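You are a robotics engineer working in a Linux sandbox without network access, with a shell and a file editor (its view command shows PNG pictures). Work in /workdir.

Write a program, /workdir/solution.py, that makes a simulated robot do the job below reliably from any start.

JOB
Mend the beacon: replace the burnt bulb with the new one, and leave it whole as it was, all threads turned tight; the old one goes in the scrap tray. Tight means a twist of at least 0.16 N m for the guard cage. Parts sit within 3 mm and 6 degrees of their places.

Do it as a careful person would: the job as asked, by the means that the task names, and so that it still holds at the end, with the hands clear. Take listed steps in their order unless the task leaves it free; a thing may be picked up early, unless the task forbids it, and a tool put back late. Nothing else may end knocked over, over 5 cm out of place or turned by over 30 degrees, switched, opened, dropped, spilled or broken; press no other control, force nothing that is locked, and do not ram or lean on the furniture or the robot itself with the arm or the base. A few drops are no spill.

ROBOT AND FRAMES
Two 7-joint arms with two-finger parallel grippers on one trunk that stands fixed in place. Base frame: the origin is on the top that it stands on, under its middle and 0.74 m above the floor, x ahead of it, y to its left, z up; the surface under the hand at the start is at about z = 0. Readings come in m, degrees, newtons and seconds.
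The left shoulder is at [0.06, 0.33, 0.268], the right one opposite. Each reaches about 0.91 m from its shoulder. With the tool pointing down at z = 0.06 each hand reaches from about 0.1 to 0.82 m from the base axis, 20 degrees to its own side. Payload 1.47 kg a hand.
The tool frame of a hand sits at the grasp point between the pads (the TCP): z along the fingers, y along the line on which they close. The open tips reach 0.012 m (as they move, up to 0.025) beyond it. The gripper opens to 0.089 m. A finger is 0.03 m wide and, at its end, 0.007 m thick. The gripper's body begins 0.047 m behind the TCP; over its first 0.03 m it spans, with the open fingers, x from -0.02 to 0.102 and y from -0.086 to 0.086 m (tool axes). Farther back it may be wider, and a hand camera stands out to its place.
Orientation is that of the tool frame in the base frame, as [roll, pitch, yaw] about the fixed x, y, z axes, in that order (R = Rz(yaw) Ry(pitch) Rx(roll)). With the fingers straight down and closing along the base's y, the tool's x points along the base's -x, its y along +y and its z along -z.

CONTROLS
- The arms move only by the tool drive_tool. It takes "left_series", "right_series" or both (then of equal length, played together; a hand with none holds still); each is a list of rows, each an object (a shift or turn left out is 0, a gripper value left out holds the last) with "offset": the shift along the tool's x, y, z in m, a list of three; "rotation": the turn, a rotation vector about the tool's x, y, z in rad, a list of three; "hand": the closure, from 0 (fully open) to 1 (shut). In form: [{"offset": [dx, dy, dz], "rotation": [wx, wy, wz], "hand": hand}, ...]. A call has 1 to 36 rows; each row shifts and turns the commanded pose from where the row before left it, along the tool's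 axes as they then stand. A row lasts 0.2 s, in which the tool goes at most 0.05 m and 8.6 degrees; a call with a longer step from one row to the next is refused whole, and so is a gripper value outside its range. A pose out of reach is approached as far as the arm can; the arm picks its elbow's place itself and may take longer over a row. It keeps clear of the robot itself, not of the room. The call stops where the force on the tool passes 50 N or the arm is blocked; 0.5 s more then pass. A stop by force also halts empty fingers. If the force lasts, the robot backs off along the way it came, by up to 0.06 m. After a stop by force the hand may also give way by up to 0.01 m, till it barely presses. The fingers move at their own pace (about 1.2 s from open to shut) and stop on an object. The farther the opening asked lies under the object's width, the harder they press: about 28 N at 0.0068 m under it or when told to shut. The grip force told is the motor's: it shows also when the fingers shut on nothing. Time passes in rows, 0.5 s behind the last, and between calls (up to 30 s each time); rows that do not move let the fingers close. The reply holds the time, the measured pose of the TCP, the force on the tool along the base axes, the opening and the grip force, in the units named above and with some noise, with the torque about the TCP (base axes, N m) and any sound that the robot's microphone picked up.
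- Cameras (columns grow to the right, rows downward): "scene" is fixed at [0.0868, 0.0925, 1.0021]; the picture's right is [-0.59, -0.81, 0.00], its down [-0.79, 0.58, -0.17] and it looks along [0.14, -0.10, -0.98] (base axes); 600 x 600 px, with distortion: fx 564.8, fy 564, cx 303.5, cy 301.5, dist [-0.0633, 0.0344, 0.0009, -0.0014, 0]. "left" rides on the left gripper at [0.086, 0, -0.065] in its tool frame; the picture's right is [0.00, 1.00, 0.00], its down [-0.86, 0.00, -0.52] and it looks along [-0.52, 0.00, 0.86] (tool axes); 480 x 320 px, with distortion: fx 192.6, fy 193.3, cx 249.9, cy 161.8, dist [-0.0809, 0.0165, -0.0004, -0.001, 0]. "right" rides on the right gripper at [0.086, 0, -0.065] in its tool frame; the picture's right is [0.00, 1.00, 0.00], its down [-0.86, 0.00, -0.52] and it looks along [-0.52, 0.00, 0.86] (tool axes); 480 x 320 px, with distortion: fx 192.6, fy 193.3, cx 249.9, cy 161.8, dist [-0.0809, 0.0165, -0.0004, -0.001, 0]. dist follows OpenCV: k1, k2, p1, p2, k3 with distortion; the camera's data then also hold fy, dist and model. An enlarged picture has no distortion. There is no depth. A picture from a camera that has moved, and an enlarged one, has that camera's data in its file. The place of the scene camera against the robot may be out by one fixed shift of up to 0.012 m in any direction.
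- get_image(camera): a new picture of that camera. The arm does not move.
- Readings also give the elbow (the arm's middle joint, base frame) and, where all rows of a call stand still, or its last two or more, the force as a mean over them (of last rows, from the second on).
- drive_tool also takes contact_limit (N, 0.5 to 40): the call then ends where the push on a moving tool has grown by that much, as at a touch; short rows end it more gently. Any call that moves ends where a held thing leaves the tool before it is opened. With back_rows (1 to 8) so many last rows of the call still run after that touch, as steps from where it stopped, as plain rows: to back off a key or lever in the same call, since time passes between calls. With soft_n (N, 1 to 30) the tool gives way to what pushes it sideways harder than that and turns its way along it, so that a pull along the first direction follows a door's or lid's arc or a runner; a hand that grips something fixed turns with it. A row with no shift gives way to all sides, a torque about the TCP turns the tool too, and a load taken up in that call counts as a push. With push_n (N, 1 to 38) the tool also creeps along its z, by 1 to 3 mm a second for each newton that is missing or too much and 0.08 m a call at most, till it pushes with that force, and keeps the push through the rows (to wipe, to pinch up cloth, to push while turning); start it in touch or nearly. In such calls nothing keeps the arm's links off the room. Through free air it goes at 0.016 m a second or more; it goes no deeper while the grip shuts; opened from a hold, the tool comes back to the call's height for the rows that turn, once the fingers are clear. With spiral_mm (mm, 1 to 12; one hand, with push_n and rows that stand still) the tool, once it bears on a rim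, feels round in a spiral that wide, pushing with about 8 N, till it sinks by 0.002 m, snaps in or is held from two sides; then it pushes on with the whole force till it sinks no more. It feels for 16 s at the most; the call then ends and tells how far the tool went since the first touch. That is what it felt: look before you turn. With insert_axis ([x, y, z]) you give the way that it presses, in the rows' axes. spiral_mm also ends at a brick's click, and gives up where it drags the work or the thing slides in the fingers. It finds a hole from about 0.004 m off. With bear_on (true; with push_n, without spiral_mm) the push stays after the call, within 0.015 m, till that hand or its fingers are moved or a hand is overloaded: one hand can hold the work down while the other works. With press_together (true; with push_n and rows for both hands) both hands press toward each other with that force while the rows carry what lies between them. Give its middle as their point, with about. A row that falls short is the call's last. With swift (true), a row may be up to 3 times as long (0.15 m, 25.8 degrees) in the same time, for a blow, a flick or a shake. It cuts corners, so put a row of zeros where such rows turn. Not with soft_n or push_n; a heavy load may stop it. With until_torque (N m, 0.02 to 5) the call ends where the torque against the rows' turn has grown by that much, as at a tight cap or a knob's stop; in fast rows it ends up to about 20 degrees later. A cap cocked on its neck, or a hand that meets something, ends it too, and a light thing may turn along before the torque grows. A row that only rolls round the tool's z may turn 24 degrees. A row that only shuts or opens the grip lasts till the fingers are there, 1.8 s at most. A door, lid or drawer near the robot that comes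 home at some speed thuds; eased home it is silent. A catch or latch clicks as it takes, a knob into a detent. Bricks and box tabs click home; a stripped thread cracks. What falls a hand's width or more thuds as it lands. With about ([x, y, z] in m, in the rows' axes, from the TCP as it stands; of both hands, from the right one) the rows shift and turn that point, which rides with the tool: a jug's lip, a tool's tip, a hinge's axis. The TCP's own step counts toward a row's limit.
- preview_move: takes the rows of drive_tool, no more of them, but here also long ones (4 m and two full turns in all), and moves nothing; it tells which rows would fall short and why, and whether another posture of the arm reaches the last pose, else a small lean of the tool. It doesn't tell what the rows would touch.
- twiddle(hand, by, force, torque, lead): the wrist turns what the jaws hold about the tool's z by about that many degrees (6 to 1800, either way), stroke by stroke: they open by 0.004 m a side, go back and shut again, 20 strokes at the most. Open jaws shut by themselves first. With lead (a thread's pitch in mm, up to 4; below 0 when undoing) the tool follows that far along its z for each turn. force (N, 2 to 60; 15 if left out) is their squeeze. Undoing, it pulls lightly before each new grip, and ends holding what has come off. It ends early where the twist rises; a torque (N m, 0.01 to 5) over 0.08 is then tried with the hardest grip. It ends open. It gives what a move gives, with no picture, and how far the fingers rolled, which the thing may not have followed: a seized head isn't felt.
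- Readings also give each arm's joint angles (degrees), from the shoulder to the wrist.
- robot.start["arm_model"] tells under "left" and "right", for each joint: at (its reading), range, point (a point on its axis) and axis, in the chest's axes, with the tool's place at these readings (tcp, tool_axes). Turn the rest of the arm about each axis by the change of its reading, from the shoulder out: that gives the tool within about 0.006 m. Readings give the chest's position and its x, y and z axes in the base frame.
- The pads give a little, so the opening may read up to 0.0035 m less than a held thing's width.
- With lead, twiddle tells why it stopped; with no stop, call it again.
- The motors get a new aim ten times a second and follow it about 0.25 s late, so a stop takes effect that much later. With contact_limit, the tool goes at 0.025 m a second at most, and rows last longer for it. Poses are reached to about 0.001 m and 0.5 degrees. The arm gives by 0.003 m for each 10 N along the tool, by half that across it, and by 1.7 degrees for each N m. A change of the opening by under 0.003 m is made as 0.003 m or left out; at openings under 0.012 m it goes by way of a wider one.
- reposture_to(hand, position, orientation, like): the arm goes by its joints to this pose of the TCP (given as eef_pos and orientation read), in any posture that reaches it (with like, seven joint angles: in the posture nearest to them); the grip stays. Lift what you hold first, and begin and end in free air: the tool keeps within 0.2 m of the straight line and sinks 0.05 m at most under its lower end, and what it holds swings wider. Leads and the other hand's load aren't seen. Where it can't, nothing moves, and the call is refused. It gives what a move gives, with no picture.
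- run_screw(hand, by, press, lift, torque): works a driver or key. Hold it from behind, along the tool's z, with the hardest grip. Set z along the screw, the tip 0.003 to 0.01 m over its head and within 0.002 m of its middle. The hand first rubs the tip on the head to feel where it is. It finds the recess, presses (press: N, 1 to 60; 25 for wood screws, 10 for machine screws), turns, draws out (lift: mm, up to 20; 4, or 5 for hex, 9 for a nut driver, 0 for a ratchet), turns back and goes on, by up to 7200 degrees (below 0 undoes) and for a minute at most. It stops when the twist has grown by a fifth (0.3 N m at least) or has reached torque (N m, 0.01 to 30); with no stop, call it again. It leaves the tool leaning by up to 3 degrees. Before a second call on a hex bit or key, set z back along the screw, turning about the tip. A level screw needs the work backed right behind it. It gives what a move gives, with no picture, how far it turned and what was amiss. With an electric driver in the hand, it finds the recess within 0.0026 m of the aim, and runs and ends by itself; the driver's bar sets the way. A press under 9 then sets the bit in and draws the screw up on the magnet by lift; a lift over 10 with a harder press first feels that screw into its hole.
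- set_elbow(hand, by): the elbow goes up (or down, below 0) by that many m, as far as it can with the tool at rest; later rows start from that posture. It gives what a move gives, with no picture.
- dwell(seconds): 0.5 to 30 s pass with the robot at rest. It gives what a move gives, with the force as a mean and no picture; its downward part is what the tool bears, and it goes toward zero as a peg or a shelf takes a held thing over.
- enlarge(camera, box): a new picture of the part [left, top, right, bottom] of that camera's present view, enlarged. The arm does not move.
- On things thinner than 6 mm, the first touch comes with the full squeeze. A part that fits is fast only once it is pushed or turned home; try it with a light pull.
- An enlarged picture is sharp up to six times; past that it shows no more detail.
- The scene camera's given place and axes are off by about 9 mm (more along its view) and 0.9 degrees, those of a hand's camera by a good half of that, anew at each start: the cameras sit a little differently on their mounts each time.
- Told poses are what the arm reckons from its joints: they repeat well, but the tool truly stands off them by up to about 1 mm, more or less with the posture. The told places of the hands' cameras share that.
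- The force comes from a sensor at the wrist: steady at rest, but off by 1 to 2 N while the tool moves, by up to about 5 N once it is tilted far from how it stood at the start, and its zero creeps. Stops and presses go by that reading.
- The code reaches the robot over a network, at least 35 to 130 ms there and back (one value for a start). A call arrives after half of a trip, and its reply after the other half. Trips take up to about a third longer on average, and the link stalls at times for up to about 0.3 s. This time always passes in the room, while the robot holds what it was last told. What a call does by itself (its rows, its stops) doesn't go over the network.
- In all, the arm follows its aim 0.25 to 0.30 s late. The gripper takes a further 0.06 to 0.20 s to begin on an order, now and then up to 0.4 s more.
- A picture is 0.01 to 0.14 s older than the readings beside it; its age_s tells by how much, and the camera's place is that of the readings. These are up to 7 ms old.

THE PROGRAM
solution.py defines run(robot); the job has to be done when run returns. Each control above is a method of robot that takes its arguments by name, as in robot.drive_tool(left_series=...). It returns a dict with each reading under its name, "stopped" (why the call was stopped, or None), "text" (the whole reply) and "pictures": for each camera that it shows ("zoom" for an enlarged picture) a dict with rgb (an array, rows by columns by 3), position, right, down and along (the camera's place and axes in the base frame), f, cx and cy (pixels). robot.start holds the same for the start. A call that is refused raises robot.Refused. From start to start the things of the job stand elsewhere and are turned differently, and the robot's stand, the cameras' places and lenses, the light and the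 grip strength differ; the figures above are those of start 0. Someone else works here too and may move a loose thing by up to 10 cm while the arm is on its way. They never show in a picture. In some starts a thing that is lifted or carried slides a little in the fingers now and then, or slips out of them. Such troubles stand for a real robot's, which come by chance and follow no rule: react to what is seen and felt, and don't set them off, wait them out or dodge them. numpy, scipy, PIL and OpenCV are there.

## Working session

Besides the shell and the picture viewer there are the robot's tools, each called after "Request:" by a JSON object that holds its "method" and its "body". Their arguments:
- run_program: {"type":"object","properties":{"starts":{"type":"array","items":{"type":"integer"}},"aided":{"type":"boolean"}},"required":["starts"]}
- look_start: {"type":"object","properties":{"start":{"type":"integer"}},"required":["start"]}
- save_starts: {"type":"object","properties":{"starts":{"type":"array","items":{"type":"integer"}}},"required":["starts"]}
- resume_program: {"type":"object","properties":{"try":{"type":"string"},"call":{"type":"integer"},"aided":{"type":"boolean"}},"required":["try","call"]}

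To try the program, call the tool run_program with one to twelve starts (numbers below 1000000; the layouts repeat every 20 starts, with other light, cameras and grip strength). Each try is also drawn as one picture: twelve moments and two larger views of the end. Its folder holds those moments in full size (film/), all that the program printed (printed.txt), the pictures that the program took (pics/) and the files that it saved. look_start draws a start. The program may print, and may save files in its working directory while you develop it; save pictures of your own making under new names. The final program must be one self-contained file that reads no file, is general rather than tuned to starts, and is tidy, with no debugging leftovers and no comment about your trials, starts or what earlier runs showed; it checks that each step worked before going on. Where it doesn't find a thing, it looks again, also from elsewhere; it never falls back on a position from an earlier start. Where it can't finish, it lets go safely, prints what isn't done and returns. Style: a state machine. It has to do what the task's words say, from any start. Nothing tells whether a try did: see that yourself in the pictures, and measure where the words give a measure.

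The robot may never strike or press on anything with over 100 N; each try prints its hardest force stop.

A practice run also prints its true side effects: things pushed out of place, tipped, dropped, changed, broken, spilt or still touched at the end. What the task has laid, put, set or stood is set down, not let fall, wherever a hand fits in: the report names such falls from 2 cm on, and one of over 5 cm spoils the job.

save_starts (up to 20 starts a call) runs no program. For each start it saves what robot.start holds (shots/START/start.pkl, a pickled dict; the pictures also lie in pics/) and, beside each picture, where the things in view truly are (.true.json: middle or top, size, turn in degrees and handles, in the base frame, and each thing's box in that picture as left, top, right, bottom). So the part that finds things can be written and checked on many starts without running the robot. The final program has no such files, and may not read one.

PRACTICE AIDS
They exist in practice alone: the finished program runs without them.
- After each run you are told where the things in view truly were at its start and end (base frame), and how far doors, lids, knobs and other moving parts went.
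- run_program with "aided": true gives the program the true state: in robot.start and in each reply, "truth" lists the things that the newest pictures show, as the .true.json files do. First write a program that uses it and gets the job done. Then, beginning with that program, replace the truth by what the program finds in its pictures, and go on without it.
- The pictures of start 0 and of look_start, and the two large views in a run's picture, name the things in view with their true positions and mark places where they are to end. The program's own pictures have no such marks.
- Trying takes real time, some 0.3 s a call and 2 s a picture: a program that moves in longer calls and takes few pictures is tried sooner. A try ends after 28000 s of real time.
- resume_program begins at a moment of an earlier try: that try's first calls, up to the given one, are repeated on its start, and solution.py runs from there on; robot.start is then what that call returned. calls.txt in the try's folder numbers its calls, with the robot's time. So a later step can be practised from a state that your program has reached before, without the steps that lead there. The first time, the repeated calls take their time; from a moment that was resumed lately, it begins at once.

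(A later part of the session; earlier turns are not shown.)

```bash
cd /workdir && sed -n 600,1180p solution.py
```

```text
                for spin in range(0, 60, 30 if angle % 180 else 15) if self.sides else [0]:
                    pose = turned("z", heading) @ turned("y", angle) @ turned("z", spin)
                    poses.append(shifted(pose, -np.r_[self.middle(pose)[:2], self.points(pose)[:, 2].min()]))
        return poses


class HeightMap:
    """How high things stand over the table, widened by a margin."""

    def __init__(self, points, margin):
        heights = np.zeros(MAP_SIZE, np.float32)
        np.maximum.at(heights, self._cells(points), points[:, 2])
        size = 2 * round(margin / CELL) + 1
        self.heights = cv2.dilate(heights, cv2.getStructuringElement(cv2.MORPH_ELLIPSE, (size, size)))

    @staticmethod
    def _cells(points):
        return tuple(np.clip((points[:, :2] - MAP_CORNER) / CELL, 0, MAP_SIZE - 1).astype(int).T)

    def clearance(self, points):
        return np.min(points[:, 2] - self.heights[self._cells(points)])


class Bench:
    """What is known of the things. The pose of a part is None while it is held."""

    def __init__(self):
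        self.beacon = Thing("beacon", beacon_shape(), "orange")
        self.tray = Thing("scrap tray", tray_shape(), "red")
        self.leaflet = Thing("leaflet", leaflet_shape(), "paper")
        self.cage = Part("guard cage", cage_shape(), "steel", 0.032, 0.081, 0.058, 96, 6)
        self.dome = Part("dome", dome_shape(), "red", 0.051, 0.030, 0.058, 90, 0)
        self.collar = Part("holding collar", collar_shape(), "blue", 0.041, 0.012, 0.0625, 90, 0)
        self.burnt = Part("burnt bulb", bulb_shape(), "dark", 0.0217, 0.022, 0.058, 97, 6)
        self.bulb = Part("new bulb", bulb_shape(), "light", 0.0217, 0.022, 0.058, 97, 6)
        self.parts = [self.burnt, self.bulb, self.collar, self.dome, self.cage]

    def things(self, but=None):
        return [t for t in (self.beacon, self.tray, self.leaflet, *self.parts) if t.pose is not None and t is not but]

    def others(self, thing, point):
        """(shape, pose) of what may hide a thing that is at this point."""
        return [(t.shape, t.pose) for t in self.things(but=thing)
                if t.shape.solids and apart(t.pose[:3, 3], point) < 0.16]

    def heights(self, margin, but=None):
        return HeightMap(np.vstack([np.zeros((1, 3))] + [t.points() for t in self.things(but)]), margin)

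    def socket(self, z=0.0):
        return shifted(self.beacon.pose, z * UP)

    def place_beacon(self, pose):
        """Corrects the beacon's pose, and with it those of the parts on it."""
        for part in self.stack():
            part.pose = pose @ inverse(self.beacon.pose) @ part.pose
        self.beacon.pose = pose

    def on_beacon(self, part):
        return part.pose is not None and apart(part.middle(), self.socket()[:3, 3]) < 0.045 and part.middle()[2] > 0.06

    def stack(self):
        """The parts on the beacon, innermost first."""
        return [part for part in self.parts if self.on_beacon(part)]

    def top(self):
        return max(thing.points()[:, 2].max() for thing in [self.beacon] + self.stack())

    def on_thread(self):
        """Whether the cage rests on its thread or is screwed on."""
        cage = self.cage
        return (self.on_beacon(cage) and apart(cage.pose[:3, 3], self.socket()[:3, 3]) < 0.004
                and cage.pose[2, 3] < cage.seat + THREAD + 0.003)

    def seated(self, part):
        return (part.pose is not None and tilt(part.pose) < 4
                and np.linalg.norm(part.pose[:3, 3] - self.socket(part.seat)[:3, 3]) < 0.0028)

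    def in_tray(self, part):
        if part.pose is None:
            return False
        points = apply(inverse(self.tray.pose), part.points())
        return (np.abs(points[:, :2]) < (0.076, 0.061)).all() and points[:, 2].min() < 0.012

    def note(self, part, pose):
        """Records where a part was seen, without the slight errors of height and tilt that pictures leave."""
        if tilt(pose) < 5:
            pose = plumb(pose if pose[2, 3] > 0.003 else at_height(pose, 0))
        part.pose = pose
        if part is self.cage and self.on_thread():
            part.pose = frame(self.socket(pose[2, 3])[:3, 3], plumb(pose)[:3, :3])

    def find_flat(self, view, thing, yaws):
        """The likeness and pose of a thing that stays flat on the table."""
        nearest = self.beacon.pose[0, 3] + 0.08 if thing is self.leaflet else 0.05
        places = grid(between(nearest, 0.85, 0.007), span(0.65, 0.007), [0])
        v, u, _ = view.locate(places)
        patch = cv2.morphologyEx(view.colours[thing.colour].astype(np.uint8), cv2.MORPH_OPEN, np.ones((3, 3)))
        places = places[cv2.dilate(patch, np.ones((25, 25)))[v, u] > 0]
        if not len(places):
            return 0.0, None
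        if thing is not self.beacon:
            view = view.silhouettes(thing.colour)
        centre = places.mean(axis=0)
        rough = scan([view], thing, [shifted(turned("z", yaw), centre) for yaw in yaws], places - centre, 0.012)
        high = 10 if thing is self.beacon else HELD     # the beacon is found before the camera's place is measured
        likeness, pose = best([refine([view], thing, pose, (10, 10, high, HELD, HELD, 4), reaches=2 * COARSE)
                               for _, pose in best(rough, 4)])[0]
        return likeness, at_height(pose, 0)

    def candidates(self, view, part, centre, radius, tilts):
        """Places round the centre, on the table or on the beacon, where the view seems to show the part."""
        rough, poses = [], part.attitudes(tilts)
        shifts = grid(span(0.03, 0.003), span(0.03, 0.003), [0])
        tall = HeightMap(np.vstack([t.points() for t in (self.beacon, self.leaflet) if t.pose is not None]), 0)
        for tile in centre * (1, 1, 0) + grid(span(radius, 0.06), span(radius, 0.06), [0]):
            if view.locate(tile)[2]:
                found = scan([view], part, [shifted(p, tile) for p in poses], shifts, 0.004, self.others(part, tile))
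                rough += best([f for f in found if tall.clearance(part.middle(f[1])[None]) > -0.01])
        socket = self.socket(part.seat)[:3, 3]
        if 0 in tilts and apart(socket, centre) < radius:
            shifts = grid(span(0.015, 0.003), span(0.015, 0.003), between(0, 0.06, 0.004))
            for poses in (part.attitudes([0]), part.attitudes([20, part.lying])):
                rough += best(scan([view], part, [shifted(p, socket) for p in poses], shifts, 0.004,
                                   self.others(part, socket)))
        return best([self.settle([view], part, pose) for score, pose in best(rough, 6) if score > LIKELY], 3)

    def settle(self, views, part, pose, reaches=COARSE):
        """Refines a part's pose; one view tells little of its height and tilt."""
        high, lean = (0.7, 1.5) if len(views) == 1 else (5, 8)
        others = self.others(part, pose[:3, 3])
        return refine(views, part, pose, (5, 5, high, lean, lean, 10), others, frame(part.middle(pose)), reaches)

    def pinpoint(self, views, part, pose):
        """The likeness and pose, at any tilt, of a part that is near this pose in views from different sides."""
        def judged(start):
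            fit = self.settle(views, part, start)[1]
            return np.mean([refine([view], part, fit, (1, 1, 1, 0.3, 0.3, 1), others)[0] for view in views]), fit

        def tried(poses, rise):
            shifts = grid(span(0.02, 0.004), span(0.02, 0.004), span(rise, 0.004))
            return [judged(found) for _, found in best(scan(views, part, poses, shifts, 0.0045, others), 6)]

        def merit(result):      # the two ends of a round part look much alike, but its colour stops at its outline
            return result[0] - (0 if part.sides else np.mean([view.spill(part, result[1]) for view in views]))

        middle, others = part.middle(pose), self.others(part, pose[:3, 3])
        results = [judged(pose)]
        for tilts, rise in (((0, 180), 0.045), ((12, 25, 42, 60, 78, part.lying, 105, 122, 138, 155), 0.018)):
            if max(map(merit, results)) < PLAIN:
                results += tried([shifted(p, middle - part.middle(p)) for p in part.attitudes(tilts)], rise)
        if not part.sides:
            results += tried([part.flipped(max(results, key=merit)[1])], 0.018)
        return max(results, key=merit)

    def confirm(self, view, part):
        """The likeness and pose of a part that should be about where it was seen."""
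        others = self.others(part, part.pose[:3, 3])
        spins = [turned("z", spin) for spin in ([0, 12, 24, 36, 48] if part.sides else [0])]
        shifts, expected = grid(span(0.024, 0.002), span(0.024, 0.002), [0]), []
        if self.on_beacon(part):
            shifts = grid(span(0.004, 0.002), span(0.004, 0.002), span(0.014, 0.002))
            homes = [self.socket(part.seat) @ spin for spin in spins]
            home = best(scan([view], part, homes, np.zeros((1, 3)), 0.002, others))[0][1]
            expected = [refine([view], part, home, (0.5, 0.5, 0.3, 0.3, 0.3, 5), others)]
        rough = scan([view], part, [part.pose @ spin for spin in spins], shifts, 0.003, others)
        starts = [part.pose] + [pose for _, pose in best(rough, 3)]
        likeness, pose = prefer(expected, [self.settle([view], part, pose, COARSE[2:]) for pose in starts])
        if not part.sides and not self.on_beacon(part):
            return prefer([(likeness, pose)], [self.settle([view], part, part.flipped(pose))])
        return likeness, pose

    def between_jaws(self, view, part):
        """The likeness and pose of a part that the open hand stands round."""
        return refine([view], part.shaded, part.pose, (3, 3, 0.7, 1.5, 1.5, 5), self.others(part, part.pose[:3, 3]),
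                      frame(part.middle()), COARSE[2:])

    def in_hand(self, view, part, hold):
        """The likeness and the pose in the tool frame of a held part, which may have slid and swung."""
        pinch, pose = view.tool @ frame((0, 0, 0.012)), view.tool @ hold
        others, shaded = self.others(part, pinch[:3, 3]), part.shaded
        spins = [turned("z", spin) for spin in ([0, 15, 30, 45] if part.sides else [0])]
        slides = between(-0.012, 0.036, 0.001)

        def fits(swings, across, count):
            poses = [pinch @ turned("y", swing) @ inverse(pinch) @ pose @ spin for swing in swings for spin in spins]
            shifts = grid(across, [0], slides) @ view.tool[:3, :3].T
            return [found for _, found in best(scan([view], shaded, poses, shifts, 0.002, others), count)]

        def swung(start):
            return refine([view], shaded, start, (2, 0.3, 3, 0.7, 3, 3), others, pinch, COARSE[2:])

        straight = [refine([view], shaded, start, (0.4, 0.3, 2, 0.2, 0.2, 3), others, pinch)
                    for start in [pose] + fits([0], [0], 2)]
        askew = [swung(best(straight)[0][1])]
        if best(straight + askew)[0][0] < PLAIN:
            askew += [swung(start) for start in fits(span(36, 6), span(0.014, 0.002), 4)]
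        likeness, pose = prefer(straight, askew)
        return likeness, inverse(view.tool) @ pose

    def sight_beacon(self, view, load):
        """Corrects the beacon's place by a view past the load, a (shape, pose) pair."""
        others = [load] + [(part.shape, part.pose) for part in self.stack()]
        likeness, pose = refine([view], self.beacon, self.beacon.pose, (1, 1, HELD, HELD, HELD, HELD), others)
        if likeness > SURE:
            self.place_beacon(plumb(at_height(pose, 0)))

    def calibrate(self, views):
        """Fits the camera's mount and the beacon's pose to views from all sides; gives the likeness and both."""
        beacon, stack = self.beacon, [(part.shape, part.pose) for part in self.stack()]
        shifts, seen = grid(span(0.03, 0.003), span(0.03, 0.003), span(0.015, 0.005)), []
        for view in views:
            rough = scan([view], beacon, [beacon.pose], shifts, 0.004, stack)[0][1]
            seen += list(refine([view], beacon, rough, (5, 5, 5, 0.5, 0.5, 2), stack, reaches=COARSE)[1][:3, 3])
        slopes = np.vstack([np.c_[-view.pose[:3, :3], np.eye(3, 2)] for view in views])
        first = np.linalg.lstsq(slopes, seen, rcond=None)[0]        # the camera's shift and the beacon's place
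        start, camera = frame((*first[3:], 0), beacon.pose[:3, :3]), views[0].mount @ frame(first[:3])

        def placed(z):
            return lambda x: (start @ twist([x[6], x[7], z, 0, 0, x[8]]), camera @ twist(x[:6]))

        spread = [0.004, 0.004, 0.008, 0.01, 0.01, 0.01, 0.004, 0.004, 0.02]
        sights = [(view, beacon.shape, stack, placed(0)) for view in views]
        if self.seated(self.cage):
            sights += [(view, self.cage.shape, stack[:-1], placed(self.cage.seat)) for view in views]
        x = adjust(sights, spread, np.r_[0.01, 0.008, 0.006, COARSE, FINE[-2:]])
        pose, mount = placed(0)(x)
        return min(view.likeness(beacon, pose, stack) for view in views), mount, pose


# ---------------------------------------------------------------- the arm

WIDEST = 0.0888
DOWN = frame(rotation=np.diag([-1.0, 1.0, -1.0]))
HAND_BOXES = np.array([((0.02, -0.022, -0.1), (0.102, 0.022, -0.047)),      # camera
                       ((-0.042, -0.06, -0.2), (0.042, 0.06, -0.08))])      # gripper body


class Interrupted(Exception):
    """A move was stopped unexpectedly, or the held part is gone."""


def hand_pose(position, yaw, swing=np.zeros(3)):
    """The fingers down at this yaw, then swung by a rotation vector."""
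    return twist(np.r_[position, swing]) @ turned("z", yaw) @ DOWN


def yaw_and_swing(pose):
    swing = unit(np.cross(pose[:3, 2], UP)) * np.radians(180 - tilt(pose))
    return bearing(-(twist(np.r_[0, 0, 0, -swing]) @ pose)[:2, 0]), swing


def gap(a, b):
    """The distance and the angle between two poses."""
    return np.linalg.norm(a[:3, 3] - b[:3, 3]), np.degrees(Rotation.from_matrix(a[:3, :3].T @ b[:3, :3]).magnitude())


def within(a, b, distance, degrees):
    return np.less(gap(a, b), (distance, degrees)).all()


def way(start, goal, step, turn=None):
    """Poses that lead from start to goal in a straight line; turn is the change of yaw, if not the shortest."""
    (yaw, swing), (end_yaw, end_swing) = yaw_and_swing(start), yaw_and_swing(goal)
    turn = wrap(end_yaw - yaw) if turn is None else turn
    rows = max(1, gap(start, goal)[0] / step, (abs(turn) + np.degrees(np.linalg.norm(end_swing - swing))) / 7.5)
    return [hand_pose(start[:3, 3] + s * (goal[:3, 3] - start[:3, 3]), yaw + s * turn, swing + s * (end_swing - swing))
            for s in between(0, 1, 1 / rows)[1:]]


def arc(start, goal, step, turn, pivot):
    """Like way(), but swinging round the pivot as seen from above."""
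    ends = [(pose[:3, 3] - pivot) * (1, 1, 0) for pose in (start, goal)]
    (near, far), sweep = np.linalg.norm(ends, axis=1), wrap(bearing(ends[1]) - bearing(ends[0]))
    length = np.linalg.norm([far - near, max(near, far) * np.radians(sweep), (goal - start)[2, 3]])
< truncated lines 275-301 >
...elf.side, self.reply = robot, side, robot.start
        self.shoulder = np.add(robot.start["chest position"], model["point"][0])
        self.wrist_sense = np.sign(model["axis"][6][2])
        self.first_posture = list(self.read("joint angles"))
        self.offset, self.twist_zero = np.zeros(3), 0.0     # corrections to the readings
        self.aim, self.opening, self.squeezing = self.pose, WIDEST, False
        self.first_yaw = yaw_and_swing(self.aim)[0] - bearing(self.aim[:3, 3] - self.shoulder)
        self.lens = robot.start["pictures"][side]
        self.camera = inverse(self.pose) @ camera_pose(self.lens)
        self.mount, self.grey, self.beacon = np.eye(4), None, None

    def read(self, name):
        return self.reply[f"{self.side}_{name}"]

    @property
    def pose(self):
        rotation = Rotation.from_euler("xyz", self.read("orientation"), degrees=True)
        return frame(self.read("eef_pos") + self.offset, rotation.as_matrix())

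    @property
    def wrist(self):
        """The last joint's angle, counted so that it grows with the hand's yaw."""
        return self.wrist_sense * self.read("joint angles")[6]

    @property
    def twist(self):
        return self.read("wrist_torque")[2] - self.twist_zero

    def tare(self):
        self.twist_zero += self.twist

    def holds(self):
        return self.squeezing and self.read("gripper_width") > self.opening + 0.002

    def turn_to(self, goal):
        """The change of yaw that takes the hand to the goal with the wrist within its range, and its angle there."""
        here, there = (bearing(apply(pose, (0, 0, -0.25)) - self.shoulder) for pose in (self.aim, goal))
        change = wrap(yaw_and_swing(goal)[0] - yaw_and_swing(self.aim)[0])
        wrist = self.wrist + change - wrap(there - here)
        return change + wrap(wrist) - wrist, wrap(wrist)

    def reaches(self, poses):
        rows = as_rows([self.aim] + poses[::-1 - len(poses) // 30][::-1])
        return "every row is in reach" in self.robot.preview_move(**{f"{self.side}_series": rows})["text"]

    def _drive(self, poses, **stops):
        """Runs through the poses; gives whether one of the stops ended the move."""
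        for first in range(0, len(poses), 36):
            start, batch = self.aim, poses[first:first + 36]
            self.reply = self.robot.drive_tool(**{f"{self.side}_series": as_rows([start] + batch)}, **stops)
            self.aim, stopped = batch[-1], self.reply["stopped"]
            dropped = self.squeezing and (not self.holds() or "left the tool" in str(stopped))
            felt = bool(stopped and stops and not dropped)
            if "push_n" in stops or felt:
                line = start[:3, 2] if "push_n" in stops else unit(self.aim[:3, 3] - start[:3, 3])
                self.aim = shifted(self.aim, line * ((self.pose - self.aim)[:3, 3] @ line))
            if (stopped and not (felt and "contact_limit" in stops)) or not self._arrives():
                self.aim = self.pose
            if dropped:
                self.squeezing = False
                raise Interrupted("the part has left the fingers")
            if stopped and not felt:
                raise Interrupted(stopped)
            if felt:
                return True
        return False

    def _arrives(self):
        """Gives a lagging arm time to catch up with its aim; gives whether it has."""
        for _ in range(5):
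            before = self.pose
            if within(self.aim, before, 0.0015, 0.8):
                return True
            self.reply = self.robot.dwell(seconds=0.5)
            if within(before, self.pose, 0.0004, 0.2):
                break
        return False

    def follow(self, poses):
        """Runs through the poses and comes to rest."""
        self._drive(poses + poses[-1:] * 2)

    def move(self, goal, step=0.02):
        self.follow(way(self.aim, goal, step))

    def feel(self, goal, force, step=0.0025):
        """Moves slowly until the push has grown by the force; gives whether it has."""
        return self._drive(way(self.aim, goal, step), contact_limit=force)

    def feel_round(self):
        """Presses lightly and feels round in a spiral until what is held sinks into its hole."""
        self._drive([self.aim] * 3, push_n=4, spiral_mm=4)

    def roll(self, degrees, rise=0.0, step=20, **stops):
        """Turns a hand that points down anticlockwise, as seen from above."""
        motion = -np.array([0, 0, rise, 0, 0, np.radians(degrees)])
        return self._drive([self.aim @ twist(s * motion) for s in between(0, 1, step / max(abs(degrees), 1))[1:]],
                           **stops)

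    def back_off(self, distance):
        self.move(self.aim @ frame((0, 0, -distance)), 0.012)

    def set_opening(self, opening):
        if opening != self.opening:
            self.reply = self.robot.drive_tool(**{f"{self.side}_series": [{"hand": 1 - opening / WIDEST}]})
        self.opening, self.squeezing = opening, False

    def squeeze(self, width):
        """Shuts on a thing of about this width; gives whether it is between the jaws."""
        self.set_opening(width - 0.009)
        self.squeezing = -0.004 < self.read("gripper_width") - width < 0.005
        return self.squeezing

    def ease_posture(self, position):
        """Goes by its joints, through free air, to the posture like the first one that has the hand there."""
        pose = hand_pose(position, self.first_yaw + bearing(position - self.shoulder))
        angles = Rotation.from_matrix(pose[:3, :3]).as_euler("xyz", degrees=True)
        try:
            self.reply = self.robot.reposture_to(hand=self.side, position=position.tolist(),
                                                 orientation=angles.tolist(), like=self.first_posture)
            self.aim = self.pose
        except self.robot.Refused:
            pass

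    def look(self, point=None, half=None):
        """A view of all that the camera sees, or of what lies within `half` of the point.

        The picture tells the hand's pose more finely than the readings do, so the next move starts from that.
        """
        size = np.array(self.lens["rgb"].shape[1::-1])
        box = np.r_[0, 0, size]
        if point is not None:
            x, y, depth = apply(inverse(self.pose @ self.camera @ self.mount), point)
            ray, depth = np.array([x, y]) / max(depth, 0.03), max(depth, 0.03)
            bend = 1 + np.polyval(np.r_[self.lens["dist"][1::-1], 0], min(ray @ ray, 2))
            centre = np.clip(self.lens["f"] * ray * bend + (self.lens["cx"], self.lens["cy"]), 20, size - 20)
            reach = self.lens["f"] * half / depth * size / size[1]
            box = np.r_[np.maximum(centre - reach, 0), np.minimum(centre + reach, size)]
        picture = self.robot.enlarge(camera=self.side, box=box.round().astype(int).tolist())["pictures"]["zoom"]
        self.aim = camera_pose(picture) @ inverse(self.camera)
        self.offset += (self.aim - self.pose)[:3, 3]
        view = View(picture, self.mount, self.aim, self.read("gripper_width"), None if point is None else self.grey)
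        self.grey = view.grey if self.grey is None else self.grey
        return view


# ---------------------------------------------------------------- where the hand may go

GAP = 0.022             # how much wider than a part the jaws open
STANDOFF = 0.075        # from where the hand looks at a part before it takes it
LOWEST_FLIGHT = 0.11    # above anything loose, wherever it may have been moved
NEAREST = 0.18          # no part is taken nearer to the robot's edge of the table
SHOVE = 0.02            # how far past a part's middle the fingers go when they push it
MAX_LEAN = 62


class Option(collections.namedtuple("Option", "cost hover pose")):
    """A pose for the hand, with the hover from which it is reached in a straight line."""

    def shifted(self, shift):
        return Option(self.cost, shifted(self.hover, shift), shifted(self.pose, shift))


def stops(costs_and_poses):
    return [Option(cost, pose, pose) for cost, pose in costs_and_poses]


def vantages(arm, spot, height):
    """Poses from which the camera looks down on the spot, or on a place near it."""
    options, out = [], (spot - arm.shoulder) * (1, 1, 0)
    for pull in (0, 0.06, 0.12, 0.2):
        eye = spot * (1, 1, 0) + unit(out) * np.clip(0.42 - np.linalg.norm(out), -pull, pull) + height * UP
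        for yaw in range(-150, 181, 30):
            pose = turned("z", yaw) @ DOWN @ turned("y", 20)
            options.append((abs(yaw) + 1000 * pull, shifted(pose, eye - (pose @ arm.camera)[:3, 3])))
    return stops(options)


def closeups(point, yaws=range(0, 360, 20)):
    """Poses from which the camera has a close view of the point."""
    return stops((1000 * z, hand_pose(point + z * UP, yaw)) for z, yaw in grid([0.11, 0.17], yaws))


def grasps(part, where, to_stand):
    """Ways to take a part that is at the pose `where`. One that lies is best taken so that it can be stood up."""
    floor, shallower = part.floor, between(0, 0.015, 0.003)
    if tilt(where) < 35:
        spins, swings, shallower = range(90, 450, 60 if part.sides else 20), [0], [0]
    elif tilt(where) < 145:
        spins, swings = bearing(where[2]) + np.array([0, 180]), range(-90, 91, 15)
    else:       # on its head, only a round part can be taken: by its foot, so that it can be laid down
        spins, swings, floor, shallower = [] if part.sides else range(0, 360, 30), (-120, 120), -0.003, [0.004]
    options = []
    for spin, swing, short in grid(spins, swings, shallower):
        height = floor + 0.012 * np.cos(np.radians(swing)) + 0.015 * abs(np.sin(np.radians(swing)))
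        pinch = where @ turned("z", spin) @ frame(height * UP) @ DOWN @ turned("y", swing)
        pose = pinch @ frame((0, 0, 0.012 - finger_reach(part.width) - short))
        lean = 180 - tilt(pose)
        if lean < MAX_LEAN:
            hand = apply(inverse(where) @ pose, hand_points(part.width))
            awkward = to_stand and (abs(swing) > MAX_LEAN or hand[:, 2].min() < 0.006)
            cost = lean + abs(swing) * to_stand + 6000 * short + 500 * awkward
            options.append(Option(cost, pose @ frame((0, 0, -STANDOFF)), pose))
    return options


def parking_spots(arm, bench, near, blocked):
    """Free places on the table as (cost, point), the best first; blocked are poses where the hand met something."""
    spots = grid(between(NEAREST, 0.62, 0.02), span(0.62, 0.02), [0])
    spots = spots[(np.abs(apart(spots, arm.shoulder) - 0.45) < 0.17) & (apart(spots, arm.shoulder * (1, -1, 1)) > 0.28)]
    points = np.vstack([thing.points() for thing in bench.things()])
    room = cKDTree(np.vstack([points] + [pose[:3, 3] for pose in blocked])[:, :2]).query(spots[:, :2])[0]
    if points[:, 2].max() > 0.2:    # high enough to meet the wrist
        room = np.minimum(room, cKDTree(points[points[:, 2] > 0.2, :2]).query(spots[:, :2])[0] - 0.1)
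    costs = 1000 * (apart(spots, near) + 2.5 * np.maximum(0, 0.11 - room))
    return [(costs[k], spots[k]) for k in np.argsort(costs) if room[k] > 0.06][:12]


class Pilot:
    """Takes the working hand, with the points of its load, from place to place."""

    def __init__(self, arm, bench):
        self.arm, self.bench = arm, bench
        self.load, self.blocked = np.zeros((0, 3)), []
        self.berth = np.array([0.42, np.copysign(0.58, arm.shoulder[1]), 0.36])

    def route(self, goal):
        """Poses that lead up, over all things, and down to the goal."""
        arm, heights = self.arm, self.bench.heights(0.016)
        body, step = np.vstack([hand_points(arm.opening), self.load]), 0.02 if len(self.load) else 0.03
        across = [arm.aim] + arc(arm.aim, goal, step, arm.turn_to(goal)[0], arm.shoulder)
        needed = np.array([max(0, 0.03 - heights.clearance(points), LOWEST_FLIGHT - points[:, 2].min())
                           for points in (apply(pose, body) for pose in across)])
        rows = np.arange(len(across))
        across = [shifted(pose, (needed - 0.3 * step * np.abs(rows - row)).max() * UP)
                  for row, pose in enumerate(across)]
        return way(arm.aim, across[0], step) + across[1:] + way(across[-1], goal, step)

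    def appraiser(self, part):
        """A function that gives an option's full cost: infinite where the hand has no room to open round the part."""
        arm, hand = self.arm, hand_points(self.arm.opening)
        close, wide = (self.bench.heights(margin, but=part) for margin in (0.004, 0.016))
        if part is not None:
            hand = hand_points(part.width + GAP) + (finger_reach(part.width) - finger_reach(part.width + GAP)) * UP

        def appraise(option):
            turn, wrist = arm.turn_to(option.hover)
            points = np.vstack([apply(option.pose + s * (option.hover - option.pose), hand) for s in (0, 0.3, 0.6, 1)])
            if abs(wrist) > 160 or close.clearance(points) < 0.002:
                return np.inf
            out = apply(option.hover, (0, 0, -0.25)) - arm.shoulder
            strain = max(0, np.linalg.norm(out) - 0.64, 0.22 - np.hypot(*out[:2]), 0.1 - out[0])
            tried = sum(within(option.pose, pose, 0.015, 25) for pose in self.blocked)
            return (option.cost + abs(turn) / 3 + 3 * max(0, abs(wrist) - 115) + 3000 * strain
                    + 70 * (wide.clearance(points) < 0.002) + 100 * tried)

        return appraise

    def placings(self, part, hold, spots, hover, home_yaw=None):
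        """Ways to set a held part down on one of the (cost, point) spots, with its foot first brought to `hover`.

        It is stood up if the hold allows, else laid where a better hold can be had. With home_yaw it goes back as
        it was.
        """
        swing, appraise, options = np.degrees(np.arctan2(hold[0, 2], -hold[2, 2])), self.appraiser(part), []
        for lying in (False, True):
            lean = swing - np.copysign(part.lying, swing) if lying else swing
            hand = DOWN @ turned("y", lean if abs(lean) > 2 else 0)
            yaw = 0 if home_yaw is None else home_yaw - bearing((hand @ hold)[:3, 0])
            for spin in range(-180, 180, 30 if home_yaw is None else 60) if abs(lean) < MAX_LEAN else []:
                pose = turned("z", yaw + spin) @ hand
                base = np.r_[part.middle(pose @ hold)[:2], part.points(pose @ hold)[:, 2].min()]
                pose = shifted(pose, -base if lying else -(pose @ hold)[:3, 3])
                regrasps = sorted(grasps(part, pose @ hold, True), key=lambda grasp: grasp.cost)[:12] if lying else []
                for cost, spot in spots:
                    if lying:
                        cost += 400 + min([1500] + [appraise(grasp.shifted(spot)) for grasp in regrasps])
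                    elif home_yaw is not None and not part.sides:
                        cost += abs(spin)
                    options.append(Option(cost, shifted(pose, (hover - spot[2]) * UP), pose).shifted(spot))
        return options
```

```bash
cd /workdir && sed -n 1180,1733p solution.py
```

```text
        return options

    def shoves(self, part):
        """Poses for the shut fingers beside a part, from which a push takes it to where it is easier to grasp."""
        bench, middle, options = self.bench, part.middle(), []
        extent = part.points()[::5] - middle
        clouds = [thing.points() for thing in bench.things(but=part)]
        beacon, *loose = [cKDTree(cloud[cloud[:, 2] > 0.005, :2]) for cloud in clouds]
        heights, appraise, holds = bench.heights(0.004, but=part), self.appraiser(part), grasps(part, part.pose, True)
        for ahead in circle(1, 0, np.radians(15)):
            shift = ahead * (SHOVE + 0.01 - (extent @ ahead).min())
            track = [(middle + s * shift + 0.75 * extent)[:, :2] for s in (0.3, 0.6, 1)]    # it may graze things
            room = np.array([[tree.query(points)[0].min() for points in track] for tree in [beacon] + loose])
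            if (middle + shift)[0] < min(NEAREST, middle[0]) or room[1:].min() < 0.003:
                continue
            cost = min([1000] + [appraise(hold.shifted(shift)) for hold in holds])
            cost -= 20000 * np.minimum(room.min(axis=0), 0.035).mean()
            for back, share, turn in grid(between(0.025, 0.085, 0.01), (0.7, 1.35), range(0, 360, 90)):
                pose = hand_pose(middle * (1, 1, share) - back * ahead + finger_reach(0) * UP, bearing(ahead) + turn)
                hand = apply(pose, hand_points(0.0))
                if all(heights.clearance(hand + s * ahead) > 0.002 for s in between(0, back + SHOVE, 0.02)):
                    options.append(Option(cost + 1000 * back, shifted(pose, STANDOFF * UP), pose))
        return options

    def choose(self, options, part=None):
        """The cheapest option that leaves the hand room and is in reach; or None."""
        appraise = self.appraiser(part)
        for score, option in best([(-appraise(option), option) for option in options], 12):
            if score > -np.inf and self.arm.reaches(self.route(option.hover) + way(option.hover, option.pose, 0.05)):
                return option
        return None

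    def go(self, options, part=None):
        """Travels to the hover of the best option; gives that option, or None if there is none."""
        option = self.choose(options, part)
        if option:
            self.arm.follow(self.route(option.hover))
        return option

    def stand_over(self, spot, height=0.42):
        return self.go(vantages(self.arm, np.asarray(spot), height))

    def two_views(self, point):
        """Close views of a point from two sides, as far as they can be had."""
        views, yaws = [], np.arange(0, 360, 20)
        for _ in range(2):
            if self.go(closeups(point, yaws)):
                views.append(self.arm.look(point, 0.075))
                yaws = yaws[np.abs(wrap(yaws - yaw_and_swing(self.arm.aim)[0])) > 90]
        return views

    def park(self):
        """Leaves the bench to the other arm."""
        return self.go(stops((0, hand_pose(self.berth, yaw)) for yaw in range(0, 360, 30)))

    def stand_down(self):
        """Parks the arm, however cramped it is, in a posture fit for new work; gives whether it got there."""
        if not self.park():
            self.arm.move(at_height(self.arm.aim, self.berth[2]))
        self.arm.ease_posture(self.berth)
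        return apart(self.arm.pose[:3, 3], self.berth) < 0.05


# ---------------------------------------------------------------- the job

TIGHT, TIGHTEN_TO = 0.2, 0.28       # N m: the least twist that is accepted for the cage, and that aimed at
STROKE, MAX_STROKES = 112, 9        # the wrist turns this far to either side
MAX_MOVES, MAX_UPSETS, MAX_HANDOVERS = 45, 12, 10
LOOKOUTS = np.array([(0.3, 0.08, 0), (0.42, 0.3, 0), (0.3, -0.15, 0), (0.45, 0.05, 0), (0.3, 0.5, 0), (0.3, -0.4, 0)])


class Goal(enum.Enum):
    TABLE, TRAY, SOCKET, TIGHTEN = range(4)


class Job:
    """The state machine: each state is a method that returns the next state, or None at the end."""

    def __init__(self, robot):
        self.bench = Bench()
        self.pilot, self.idle = (Pilot(Arm(robot, side), self.bench) for side in ("left", "right"))
        self.part, self.goal = None, None       # the move in hand
        self.hold, self.place = None, None      # the part's pose in the fingers, and where it is to be set down
        self.doubted = {}                       # parts that have to be looked for, with the poses to try first
        self.twist = None                       # reached on the cage since it was last set on its thread
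        self.retakes = 0                        # tries left to set down a burnt bulb that has fallen into the tray
        self.moves = self.upsets = self.handovers = self.balks = 0
        self.reviewed, self.trouble = False, None

    @property
    def arm(self):
        return self.pilot.arm

    def run(self):
        state = self.survey
        while state:
            try:
                state = state()
            except Interrupted as reason:
                state = self.upset(reason)

    # ---- getting to know the bench

    def survey(self):
        """Finds the beacon and measures the camera's place by it."""
        bench = self.bench
        self.idle.park()
        for _ in range(3):
            if self.locate_flat(bench.beacon, range(-180, 0, 6)):
                for part in (bench.burnt, bench.collar, bench.dome, bench.cage):
                    part.pose = bench.socket(part.seat)
                if self.calibrate():
                    return self.take_stock
        return self.give_up("the beacon was not found")

    def calibrate(self):
        """Measures the camera's mount and the beacon's pose from four sides; gives whether the views agree."""
        arm, centre, views = self.arm, self.bench.socket(0.04)[:3, 3], []
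        for k, wrist in enumerate(np.copysign(1, arm.wrist) * np.array([135, 45, -45, -135])):
            pose = hand_pose(centre + (0.16, 0.21)[k % 2] * UP, 0)
            pose = pose @ turned("z", arm.turn_to(pose)[1] - wrist) @ frame((0, (0.03, -0.03)[k // 2], 0))
            if self.pilot.go(stops([(0, pose)])):
                views.append(arm.look(centre, 0.11))
        likeness, mount, pose = self.bench.calibrate(views) if len(views) > 2 else (0, None, None)
        if likeness > SURE:
            arm.mount, arm.beacon = mount, pose
            self.bench.place_beacon(pose)
        return likeness > SURE

    def take_stock(self):
        """Finds the tray, the new bulb and the leaflet before anything is taken apart."""
        bench = self.bench
        self.locate_flat(bench.leaflet, range(-135, -44, 4), (0, -0.12, 0))
        if not self.locate_flat(bench.tray, range(0, 180, 6)):
            return self.give_up("the scrap tray was not found")
        self.doubted[bench.bulb] = None
        return self.decide

    def locate_flat(self, thing, yaws, side=(0, 0, 0)):
        """Looks for a thing until two views agree, the later from above the point `side` of its frame."""
        lookouts, pose = list(LOOKOUTS), thing.pose
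        for _ in range(len(lookouts) + 3):
            if pose is None and not lookouts:
                break
            if self.pilot.stand_over(lookouts.pop(0) if pose is None else apply(pose, side)):
                likeness, found = self.bench.find_flat(self.arm.look(), thing, yaws)
                agreed = likeness > SURE and pose is not None and apart(found[:3, 3], pose[:3, 3]) < 0.015
                pose = found if likeness > LIKELY else None
                if agreed:
                    thing.pose = pose
                    return True
        return False

    def tray_stayed(self):
        """Looks whether the tray below the hand is where it was; if not, it is found again."""
        tray = self.bench.tray
        likeness, pose = self.bench.find_flat(self.arm.look(), tray, range(0, 180, 6))
        stayed = likeness > LIKELY and apart(pose[:3, 3], tray.pose[:3, 3]) < 0.015
        if not stayed:
            self.locate_flat(tray, range(0, 180, 6))
        return stayed

    def search(self):
        """Looks for the part where it is expected, then round there, then all over the bench."""
        bench, part = self.bench, self.part
        expected, part.pose = self.doubted[part], None
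        centre = bench.socket()[:3, 3] if expected is None else part.middle(expected)
        spots = [(centre, 0.15)] * (expected is not None)
        spots += [(spot, None) for spot in sorted(LOOKOUTS, key=lambda spot: apart(spot, centre))]
        for spot, half in spots:
            likeness, pose = 0, None
            for guess in self.guesses(spot, half, expected) if self.pilot.stand_over(spot) else []:
                if likeness < SURE or (likeness < PLAIN and apart(part.middle(pose), part.middle(guess[1])) > 0.03):
                    likeness, pose = best([(likeness, pose), self.verify(*guess)])[0]
            if likeness > SURE:
                bench.note(part, pose)
                del self.doubted[part]
                if part is bench.burnt:
                    self.locate_flat(bench.tray, range(0, 180, 6))
                return self.decide
        return self.give_up(f"the {part.name} was not found")

    def guesses(self, spot, half, expected):
        """The likeness and pose of the things near the spot that may be the part, the likeliest first."""
        def glance(pose):
            part.pose = pose
            guess, part.pose = bench.confirm(self.arm.look(part.middle(), 0.07), part), None
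            return guess

        bench, part = self.bench, self.part
        view = self.arm.look(spot, half) if half else self.arm.look()
        found = [glance(expected)] if half and part.points(expected)[:, 2].min() < 0.02 else []
        for tilts in ([0], [part.lying, 180]):
            if not any(likeness > SURE for likeness, _ in found):
                found += [glance(pose) for _, pose in bench.candidates(view, part, spot, half or 0.3, tilts)]
        return [guess for guess in best(found, 4) if guess[0] > LIKELY]

    def verify(self, likeness, pose):
        """Looks at what may be the part from two sides, unless it is not round and plainly stands on the table."""
        if not (self.part.sides and likeness > PLAIN and tilt(pose) < 5 and pose[2, 3] < 0.006):
            views = self.pilot.two_views(self.part.middle(pose))
            if views:
                likeness, pose = self.bench.pinpoint(views, self.part, pose)
        return likeness * (self.part.points(pose)[:, 2].min() > -0.007), pose

    # ---- choosing the next move

    def decide(self):
        if self.trouble:
            return self.retire
        if self.doubted:
            self.part = next(iter(self.doubted))
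            return self.search
        move = self.next_move()
        if move is None:
            return self.retire if self.reviewed else self.review
        self.moves += 1
        self.part, self.goal = move
        self.retakes -= self.goal is Goal.TRAY
        return self.approach if self.moves <= MAX_MOVES else self.give_up(f"the {self.part.name} could not be placed")

    def next_move(self):
        """The part to take next and its goal, or None when the job is done."""
        bench = self.bench
        wanted, stack = [bench.bulb, bench.collar, bench.dome, bench.cage], bench.stack()
        if stack != wanted[:len(stack)]:
            return stack[-1], Goal.TRAY if stack[-1] is bench.burnt else Goal.TABLE
        if stack == wanted and bench.on_thread() and (self.twist is None or bench.seated(bench.cage)):
            if self.twist is None or self.twist < TIGHT:
                return bench.cage, Goal.TIGHTEN
        elif stack and not bench.seated(stack[-1]):
            return stack[-1], Goal.SOCKET
        if self.retakes > 0 or not bench.in_tray(bench.burnt):
            return bench.burnt, Goal.TRAY
        return None if stack == wanted else (wanted[len(stack)], Goal.SOCKET)

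    def doubt(self, part, pose=None):
        """Has the part looked for before the next move."""
        self.doubted[part] = part.pose if pose is None else pose
        return self.decide

    def change_arm(self):
        """Hands the work to the other arm."""
        self.handovers += 1
        if self.handovers > MAX_HANDOVERS or not self.pilot.stand_down():
            return self.give_up(f"neither hand can reach the {self.part.name}")
        self.pilot, self.idle = self.idle, self.pilot
        if self.arm.beacon is not None:
            self.bench.place_beacon(self.arm.beacon)
        elif not (self.pilot.stand_over(self.bench.socket()[:3, 3]) and self.arm.look() and self.calibrate()):
            return self.change_arm
        return self.decide

    # ---- taking a part

    def approach(self):
        """Goes over the part and looks, until the hand stands right for where the part now is."""
        arm, bench, part = self.arm, self.bench, self.part
        arm.set_opening(part.width + GAP)
        if self.goal is Goal.TRAY and not self.pilot.choose(closeups(bench.tray.pose[:3, 3] + 0.05 * UP)):
            return self.change_arm
        for looks in range(5):
            grasp = self.pilot.choose(grasps(part, part.pose, self.goal is not Goal.TRAY), part)
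            if grasp is None:
                return self.make_room
            if looks and within(arm.aim, grasp.hover, 0.008, 12):
                arm.move(grasp.hover)
                self.place = grasp.pose
                return self.descend
            arm.follow(self.pilot.route(grasp.hover))
            likeness, pose = bench.confirm(arm.look(part.middle(), 0.065), part)
            if likeness < SURE:
                break
            bench.note(part, pose)
        return self.doubt(part)

    def make_room(self):
        """The part cannot be taken: the other arm tries, or a part in the way is moved, or it is pushed clear."""
        bench, part, pilot = self.bench, self.part, self.pilot
        self.balks += 1
        if self.balks % 2 and np.isfinite(list(map(pilot.appraiser(part), grasps(part, part.pose, True)))).any():
            return self.change_arm
        if part is bench.burnt and bench.in_tray(part):
            return self.decide
        for other in bench.parts:
            if other is not part and not bench.on_beacon(other) and apart(other.middle(), part.middle()) < 0.13:
                where, other.pose = other.pose, None
                freed, other.pose = pilot.choose(grasps(part, part.pose, True), part), where
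                if freed and pilot.choose(grasps(other, where, True), other):
                    self.part, self.goal = other, Goal.TABLE
                    return self.approach
        return self.shove

    def shove(self):
        """Pushes the part along the table with the shut fingers; one that stands on its head is thereby laid over."""
        arm, part = self.arm, self.part
        arm.set_opening(0.0)
        start = None if self.bench.seated(part) else self.pilot.go(self.pilot.shoves(part))
        if start is None:
            return self.change_arm
        push = (part.middle() - start.pose[:3, 3]) * (1, 1, 0)
        push += SHOVE * unit(push)
        if arm.feel(start.pose, 4, 0.005):
            self.pilot.blocked.append(start.pose)
        else:
            arm.feel(shifted(start.pose, push), 6, 0.003)
        arm.back_off(STANDOFF)
        return self.doubt(part, shifted(part.pose, 0.7 * push))

    def descend(self):
        """Brings the open jaws round the part, and shuts them if it is still there."""
        arm, bench, part = self.arm, self.bench, self.part
        if arm.feel(self.place, 5, 0.005):
            self.pilot.blocked.append(self.place)
            return self.withdraw
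        if self.goal is Goal.TIGHTEN:
            return self.tighten
        if not bench.on_beacon(part):
            likeness, pose = bench.between_jaws(arm.look(part.middle(), 0.06), part)
            if likeness < LIKELY + 0.1 or apart(part.middle(pose), part.middle()) > 0.004:
                return self.withdraw
        self.hold = inverse(arm.pose) @ part.pose
        self.hold[1, 3] -= part.middle(self.hold)[1]
        if part is bench.cage and bench.on_thread():
            return self.unscrew
        return self.lift if arm.squeeze(part.width) else self.withdraw

    def withdraw(self):
        """Leaves the part where it is, to look for it anew."""
        self.arm.set_opening(self.part.width + GAP)
        self.arm.back_off(STANDOFF)
        return self.doubt(self.part)

    def regrip(self, wrist):
        """Takes a new grip on the cage, at the same height, with the wrist at this angle; gives whether it holds."""
        arm, height = self.arm, self.arm.pose[2, 3]
        arm.set_opening(self.part.width + GAP)
        arm.roll(wrist - arm.wrist, height - arm.pose[2, 3])
        arm.tare()
        return arm.squeeze(self.part.width)

    def unscrew(self):
        """Undoes the cage stroke by stroke until a light pull finds it free."""
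        arm, rise = self.arm, self.part.pose[2, 3] - self.part.seat
        for _ in range(MAX_STROKES):
            if not self.regrip(-STROKE):
                break
            lead = np.clip(THREAD + 0.5 * MM - rise, 0, PITCH * STROKE / 180)
            arm.roll(2 * STROKE, lead, 12)
            rise += lead
            if rise > THREAD:
                start = arm.aim
                if not arm.feel(shifted(start, 0.006 * UP), 8, 0.001):
                    return self.lift
                arm.move(start)
        return self.withdraw

    def lift(self):
        """Draws the part out and up, and looks how it sits in the fingers."""
        arm, bench, part = self.arm, self.bench, self.part
        was, inside, start = part.pose, bench.on_beacon(part), arm.aim
        part.pose = None
        rise = bench.top() + 0.015 - part.points(arm.pose @ self.hold)[:, 2].min() if inside else 0
        if arm.feel(shifted(start, max(rise, 0.03) * UP), 12, 0.005):
            arm.feel(start, 15)
            part.pose = was
            return self.withdraw
        self.balks = 0
        if part is bench.cage:
            self.twist = None
        elif part is bench.burnt:
            self.retakes = 3
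        self.see_hold()
        return self.carry

    def see_hold(self, half=0.06):
        """Measures the part's pose in the fingers; gives the view if the part was made out in it."""
        view = self.arm.look(self.part.middle(self.arm.pose @ self.hold) - 0.01 * UP, half)
        likeness, hold = self.bench.in_hand(view, self.part, self.hold)
        self.hold = hold if likeness > LIKELY else self.hold
        self.pilot.load = self.part.points(self.hold)
        return view if likeness > LIKELY else None

    # ---- setting it down

    def carry(self):
        """Carries the part over its goal. One that sits askew in the fingers is first stood on the table."""
        arm, bench, part = self.arm, self.bench, self.part
        if self.goal is Goal.SOCKET and tilt(self.hold) < 174:
            self.goal = Goal.TABLE
        hover, home_yaw = LOWEST_FLIGHT, None
        if self.goal is Goal.SOCKET:
            spots = [(0, bench.socket(part.seat)[:3, 3])]
            hover, home_yaw = max(bench.top() + 0.03, hover), bearing(bench.beacon.pose[:3, 0])
        elif self.goal is Goal.TRAY:
            spots = [(0, apply(bench.tray.pose, 0.004 * UP))]
        else:
            spots = parking_spots(arm, bench, (arm.aim[:3, 3] + bench.socket()[:3, 3]) / 2, self.pilot.blocked)
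        option = self.pilot.go(self.pilot.placings(part, self.hold, spots, hover, home_yaw), part)
        if option:
            self.place = option.pose @ self.hold
            return self.aim_off
        if self.goal is Goal.TABLE:
            return self.give_up(f"there is no place to set the {part.name} down")
        self.goal = Goal.TABLE
        return self.carry

    def aim_off(self):
        """Looks at the held part and at its goal once more, as either may have moved on the way."""
        arm, bench, part = self.arm, self.bench, self.part
        view = self.see_hold(0.075)
        if angle_between((arm.aim @ self.hold)[:3, 2], self.place[:3, 2]) > 4:
            return self.retry_carry
        if self.goal is Goal.SOCKET and view:
            bench.sight_beacon(view, (part.shape, arm.pose @ self.hold))
            self.place[:3, 3] = bench.socket(part.seat + THREAD * (part is bench.cage))[:3, 3]
        elif self.goal is Goal.SOCKET:
            self.goal = Goal.TABLE
            return self.carry
        elif self.goal is Goal.TRAY and tilt(arm.aim) > 160 and not self.tray_stayed():
            return self.retry_carry
        return self.lower

    def retry_carry(self):
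        self.moves += 1
        return self.carry if self.moves <= MAX_MOVES else self.give_up(f"the {self.part.name} could not be placed")

    def lower(self):
        """Lowers the part until it is felt to rest at its place; on the socket's rim it feels round for the way in."""
        arm, part, socket = self.arm, self.part, self.goal is Goal.SOCKET
        slack = 0.003 if socket and part is self.bench.cage else 0.006

        def lacking():
            return (arm.pose @ self.hold - self.place)[2, 3]

        for _ in range(3):
            target = shifted(arm.aim, (self.place - arm.aim @ self.hold)[:3, 3])
            arm.move(at_height(target, arm.aim[2, 3]))
            touched = lacking() > 0.02 and arm.feel(shifted(target, 0.016 * UP), 3)
            touched = touched or arm.feel(shifted(target, -0.008 * UP), 3, 0.001)
            if touched and lacking() > slack:
                arm.feel_round() if socket else self.see_hold()
            if touched and lacking() < slack:
                return self.release
            arm.move(shifted(arm.aim, 0.004 * UP))
        return self.back_out

    def back_out(self):
        """The part does not go down: it is taken elsewhere, and what is in its way is looked at."""
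        bench, arm = self.bench, self.arm
        self.pilot.blocked.append(self.place @ inverse(self.hold))
        arm.feel(shifted(arm.aim, max(0.03, bench.top() + 0.015 - (arm.pose @ self.hold)[2, 3]) * UP), 12, 0.005)
        if self.goal is Goal.SOCKET and bench.stack():
            self.doubt(bench.stack()[-1])
        self.goal = Goal.TABLE
        return self.retry_carry

    def release(self):
        """Lets go, backs off, and looks whether the part stayed where it was set."""
        arm, bench, part = self.arm, self.bench, self.part
        bench.note(part, arm.pose @ self.hold)
        if self.goal is Goal.TRAY:
            self.retakes = 0
        self.pilot.load = np.zeros((0, 3))
        arm.set_opening(part.width + GAP)
        arm.back_off(STANDOFF)
        return self.check

    def check(self):
        likeness, pose = self.bench.confirm(self.arm.look(self.part.middle(), 0.065), self.part)
        if likeness < SURE:
            return self.doubt(self.part)
        self.bench.note(self.part, pose)
        return self.decide

    def tighten(self):
        """Runs the cage down stroke by stroke, then turns it on in small steps until the twist is enough."""
        arm, self.twist = self.arm, 0.0
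        for _ in range(MAX_STROKES):
            if self.twist > TIGHT or not self.regrip(STROKE):
                break
            if arm.roll(-2 * STROKE, step=12, push_n=4, until_torque=0.12):
                for _ in range(20):
                    arm.roll(-4 if self.twist < TIGHT else -2)
                    self.twist = arm.twist
                    if self.twist > TIGHTEN_TO:
                        break
        self.part.pose = shifted(self.part.pose, (arm.pose - self.place)[2, 3] * UP)
        arm.set_opening(self.part.width + GAP)
        arm.back_off(STANDOFF)
        return self.check

    def review(self):
        """Looks once more whether the burnt bulb is in the tray."""
        self.part, self.reviewed = self.bench.burnt, True
        if self.pilot.go(closeups(self.part.middle())) and self.tray_stayed():
            return self.check
        return self.doubt(self.part)

    # ---- when things go wrong, and the end

    def upset(self, reason):
        """Gives the state that follows an interrupted move."""
        self.upsets += 1
        if self.upsets > MAX_UPSETS + 3:
            return self.report
        return self.recover if self.upsets != MAX_UPSETS else self.give_up(str(reason))

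    def recover(self):
        """Gets the hand up and free; a part that is no longer held has to be found again."""
        arm, part = self.arm, self.part
        if arm.holds() and part.pose is None:
            arm.move(shifted(arm.aim, 0.03 * UP), 0.01)
            self.goal = Goal.TABLE
            self.see_hold()
            return self.carry
        if part is not None and part not in self.doubted:
            self.doubt(part, arm.pose @ self.hold if part.pose is None else None)
            self.pilot.load = np.zeros((0, 3))
            arm.set_opening(part.width + GAP)
        arm.move(shifted(arm.aim, 0.05 * UP), 0.01)
        return self.decide if self.bench.tray.pose is not None else self.survey

    def give_up(self, reason):
        """Gives the state that leads to a safe stop: a held part is first carried to the table, if that can be."""
        first, self.trouble, self.goal = not self.trouble, self.trouble or reason, Goal.TABLE
        if not self.arm.holds():
            return self.retire
        return self.carry if first else self.set_down_here

    def set_down_here(self):
        self.arm.feel(at_height(self.arm.aim, 0.02), 3)
        return self.release

    def retire(self):
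        self.pilot.park()
        return self.report

    def report(self):
        bench = self.bench
        if not self.trouble:
            print(f"The beacon is mended; the cage was turned to {self.twist:.2f} N m.")
            return None
        known = bench.beacon.pose is not None
        left = [] if known and bench.tray.pose is not None and bench.in_tray(bench.burnt) else ["scrap the burnt bulb"]
        swapped = bench.seated(bench.bulb)
        left += [f"fit the {part.name}" for part in bench.parts[1:] if not (swapped and bench.seated(part))]
        left += ["tighten the cage"] * ((self.twist or 0) < TIGHT)
        print(f"Stopped, as {self.trouble}. Not done: {', '.join(left) or 'the last check'}.")
        return None


def run(robot):
    Job(robot).run()
```

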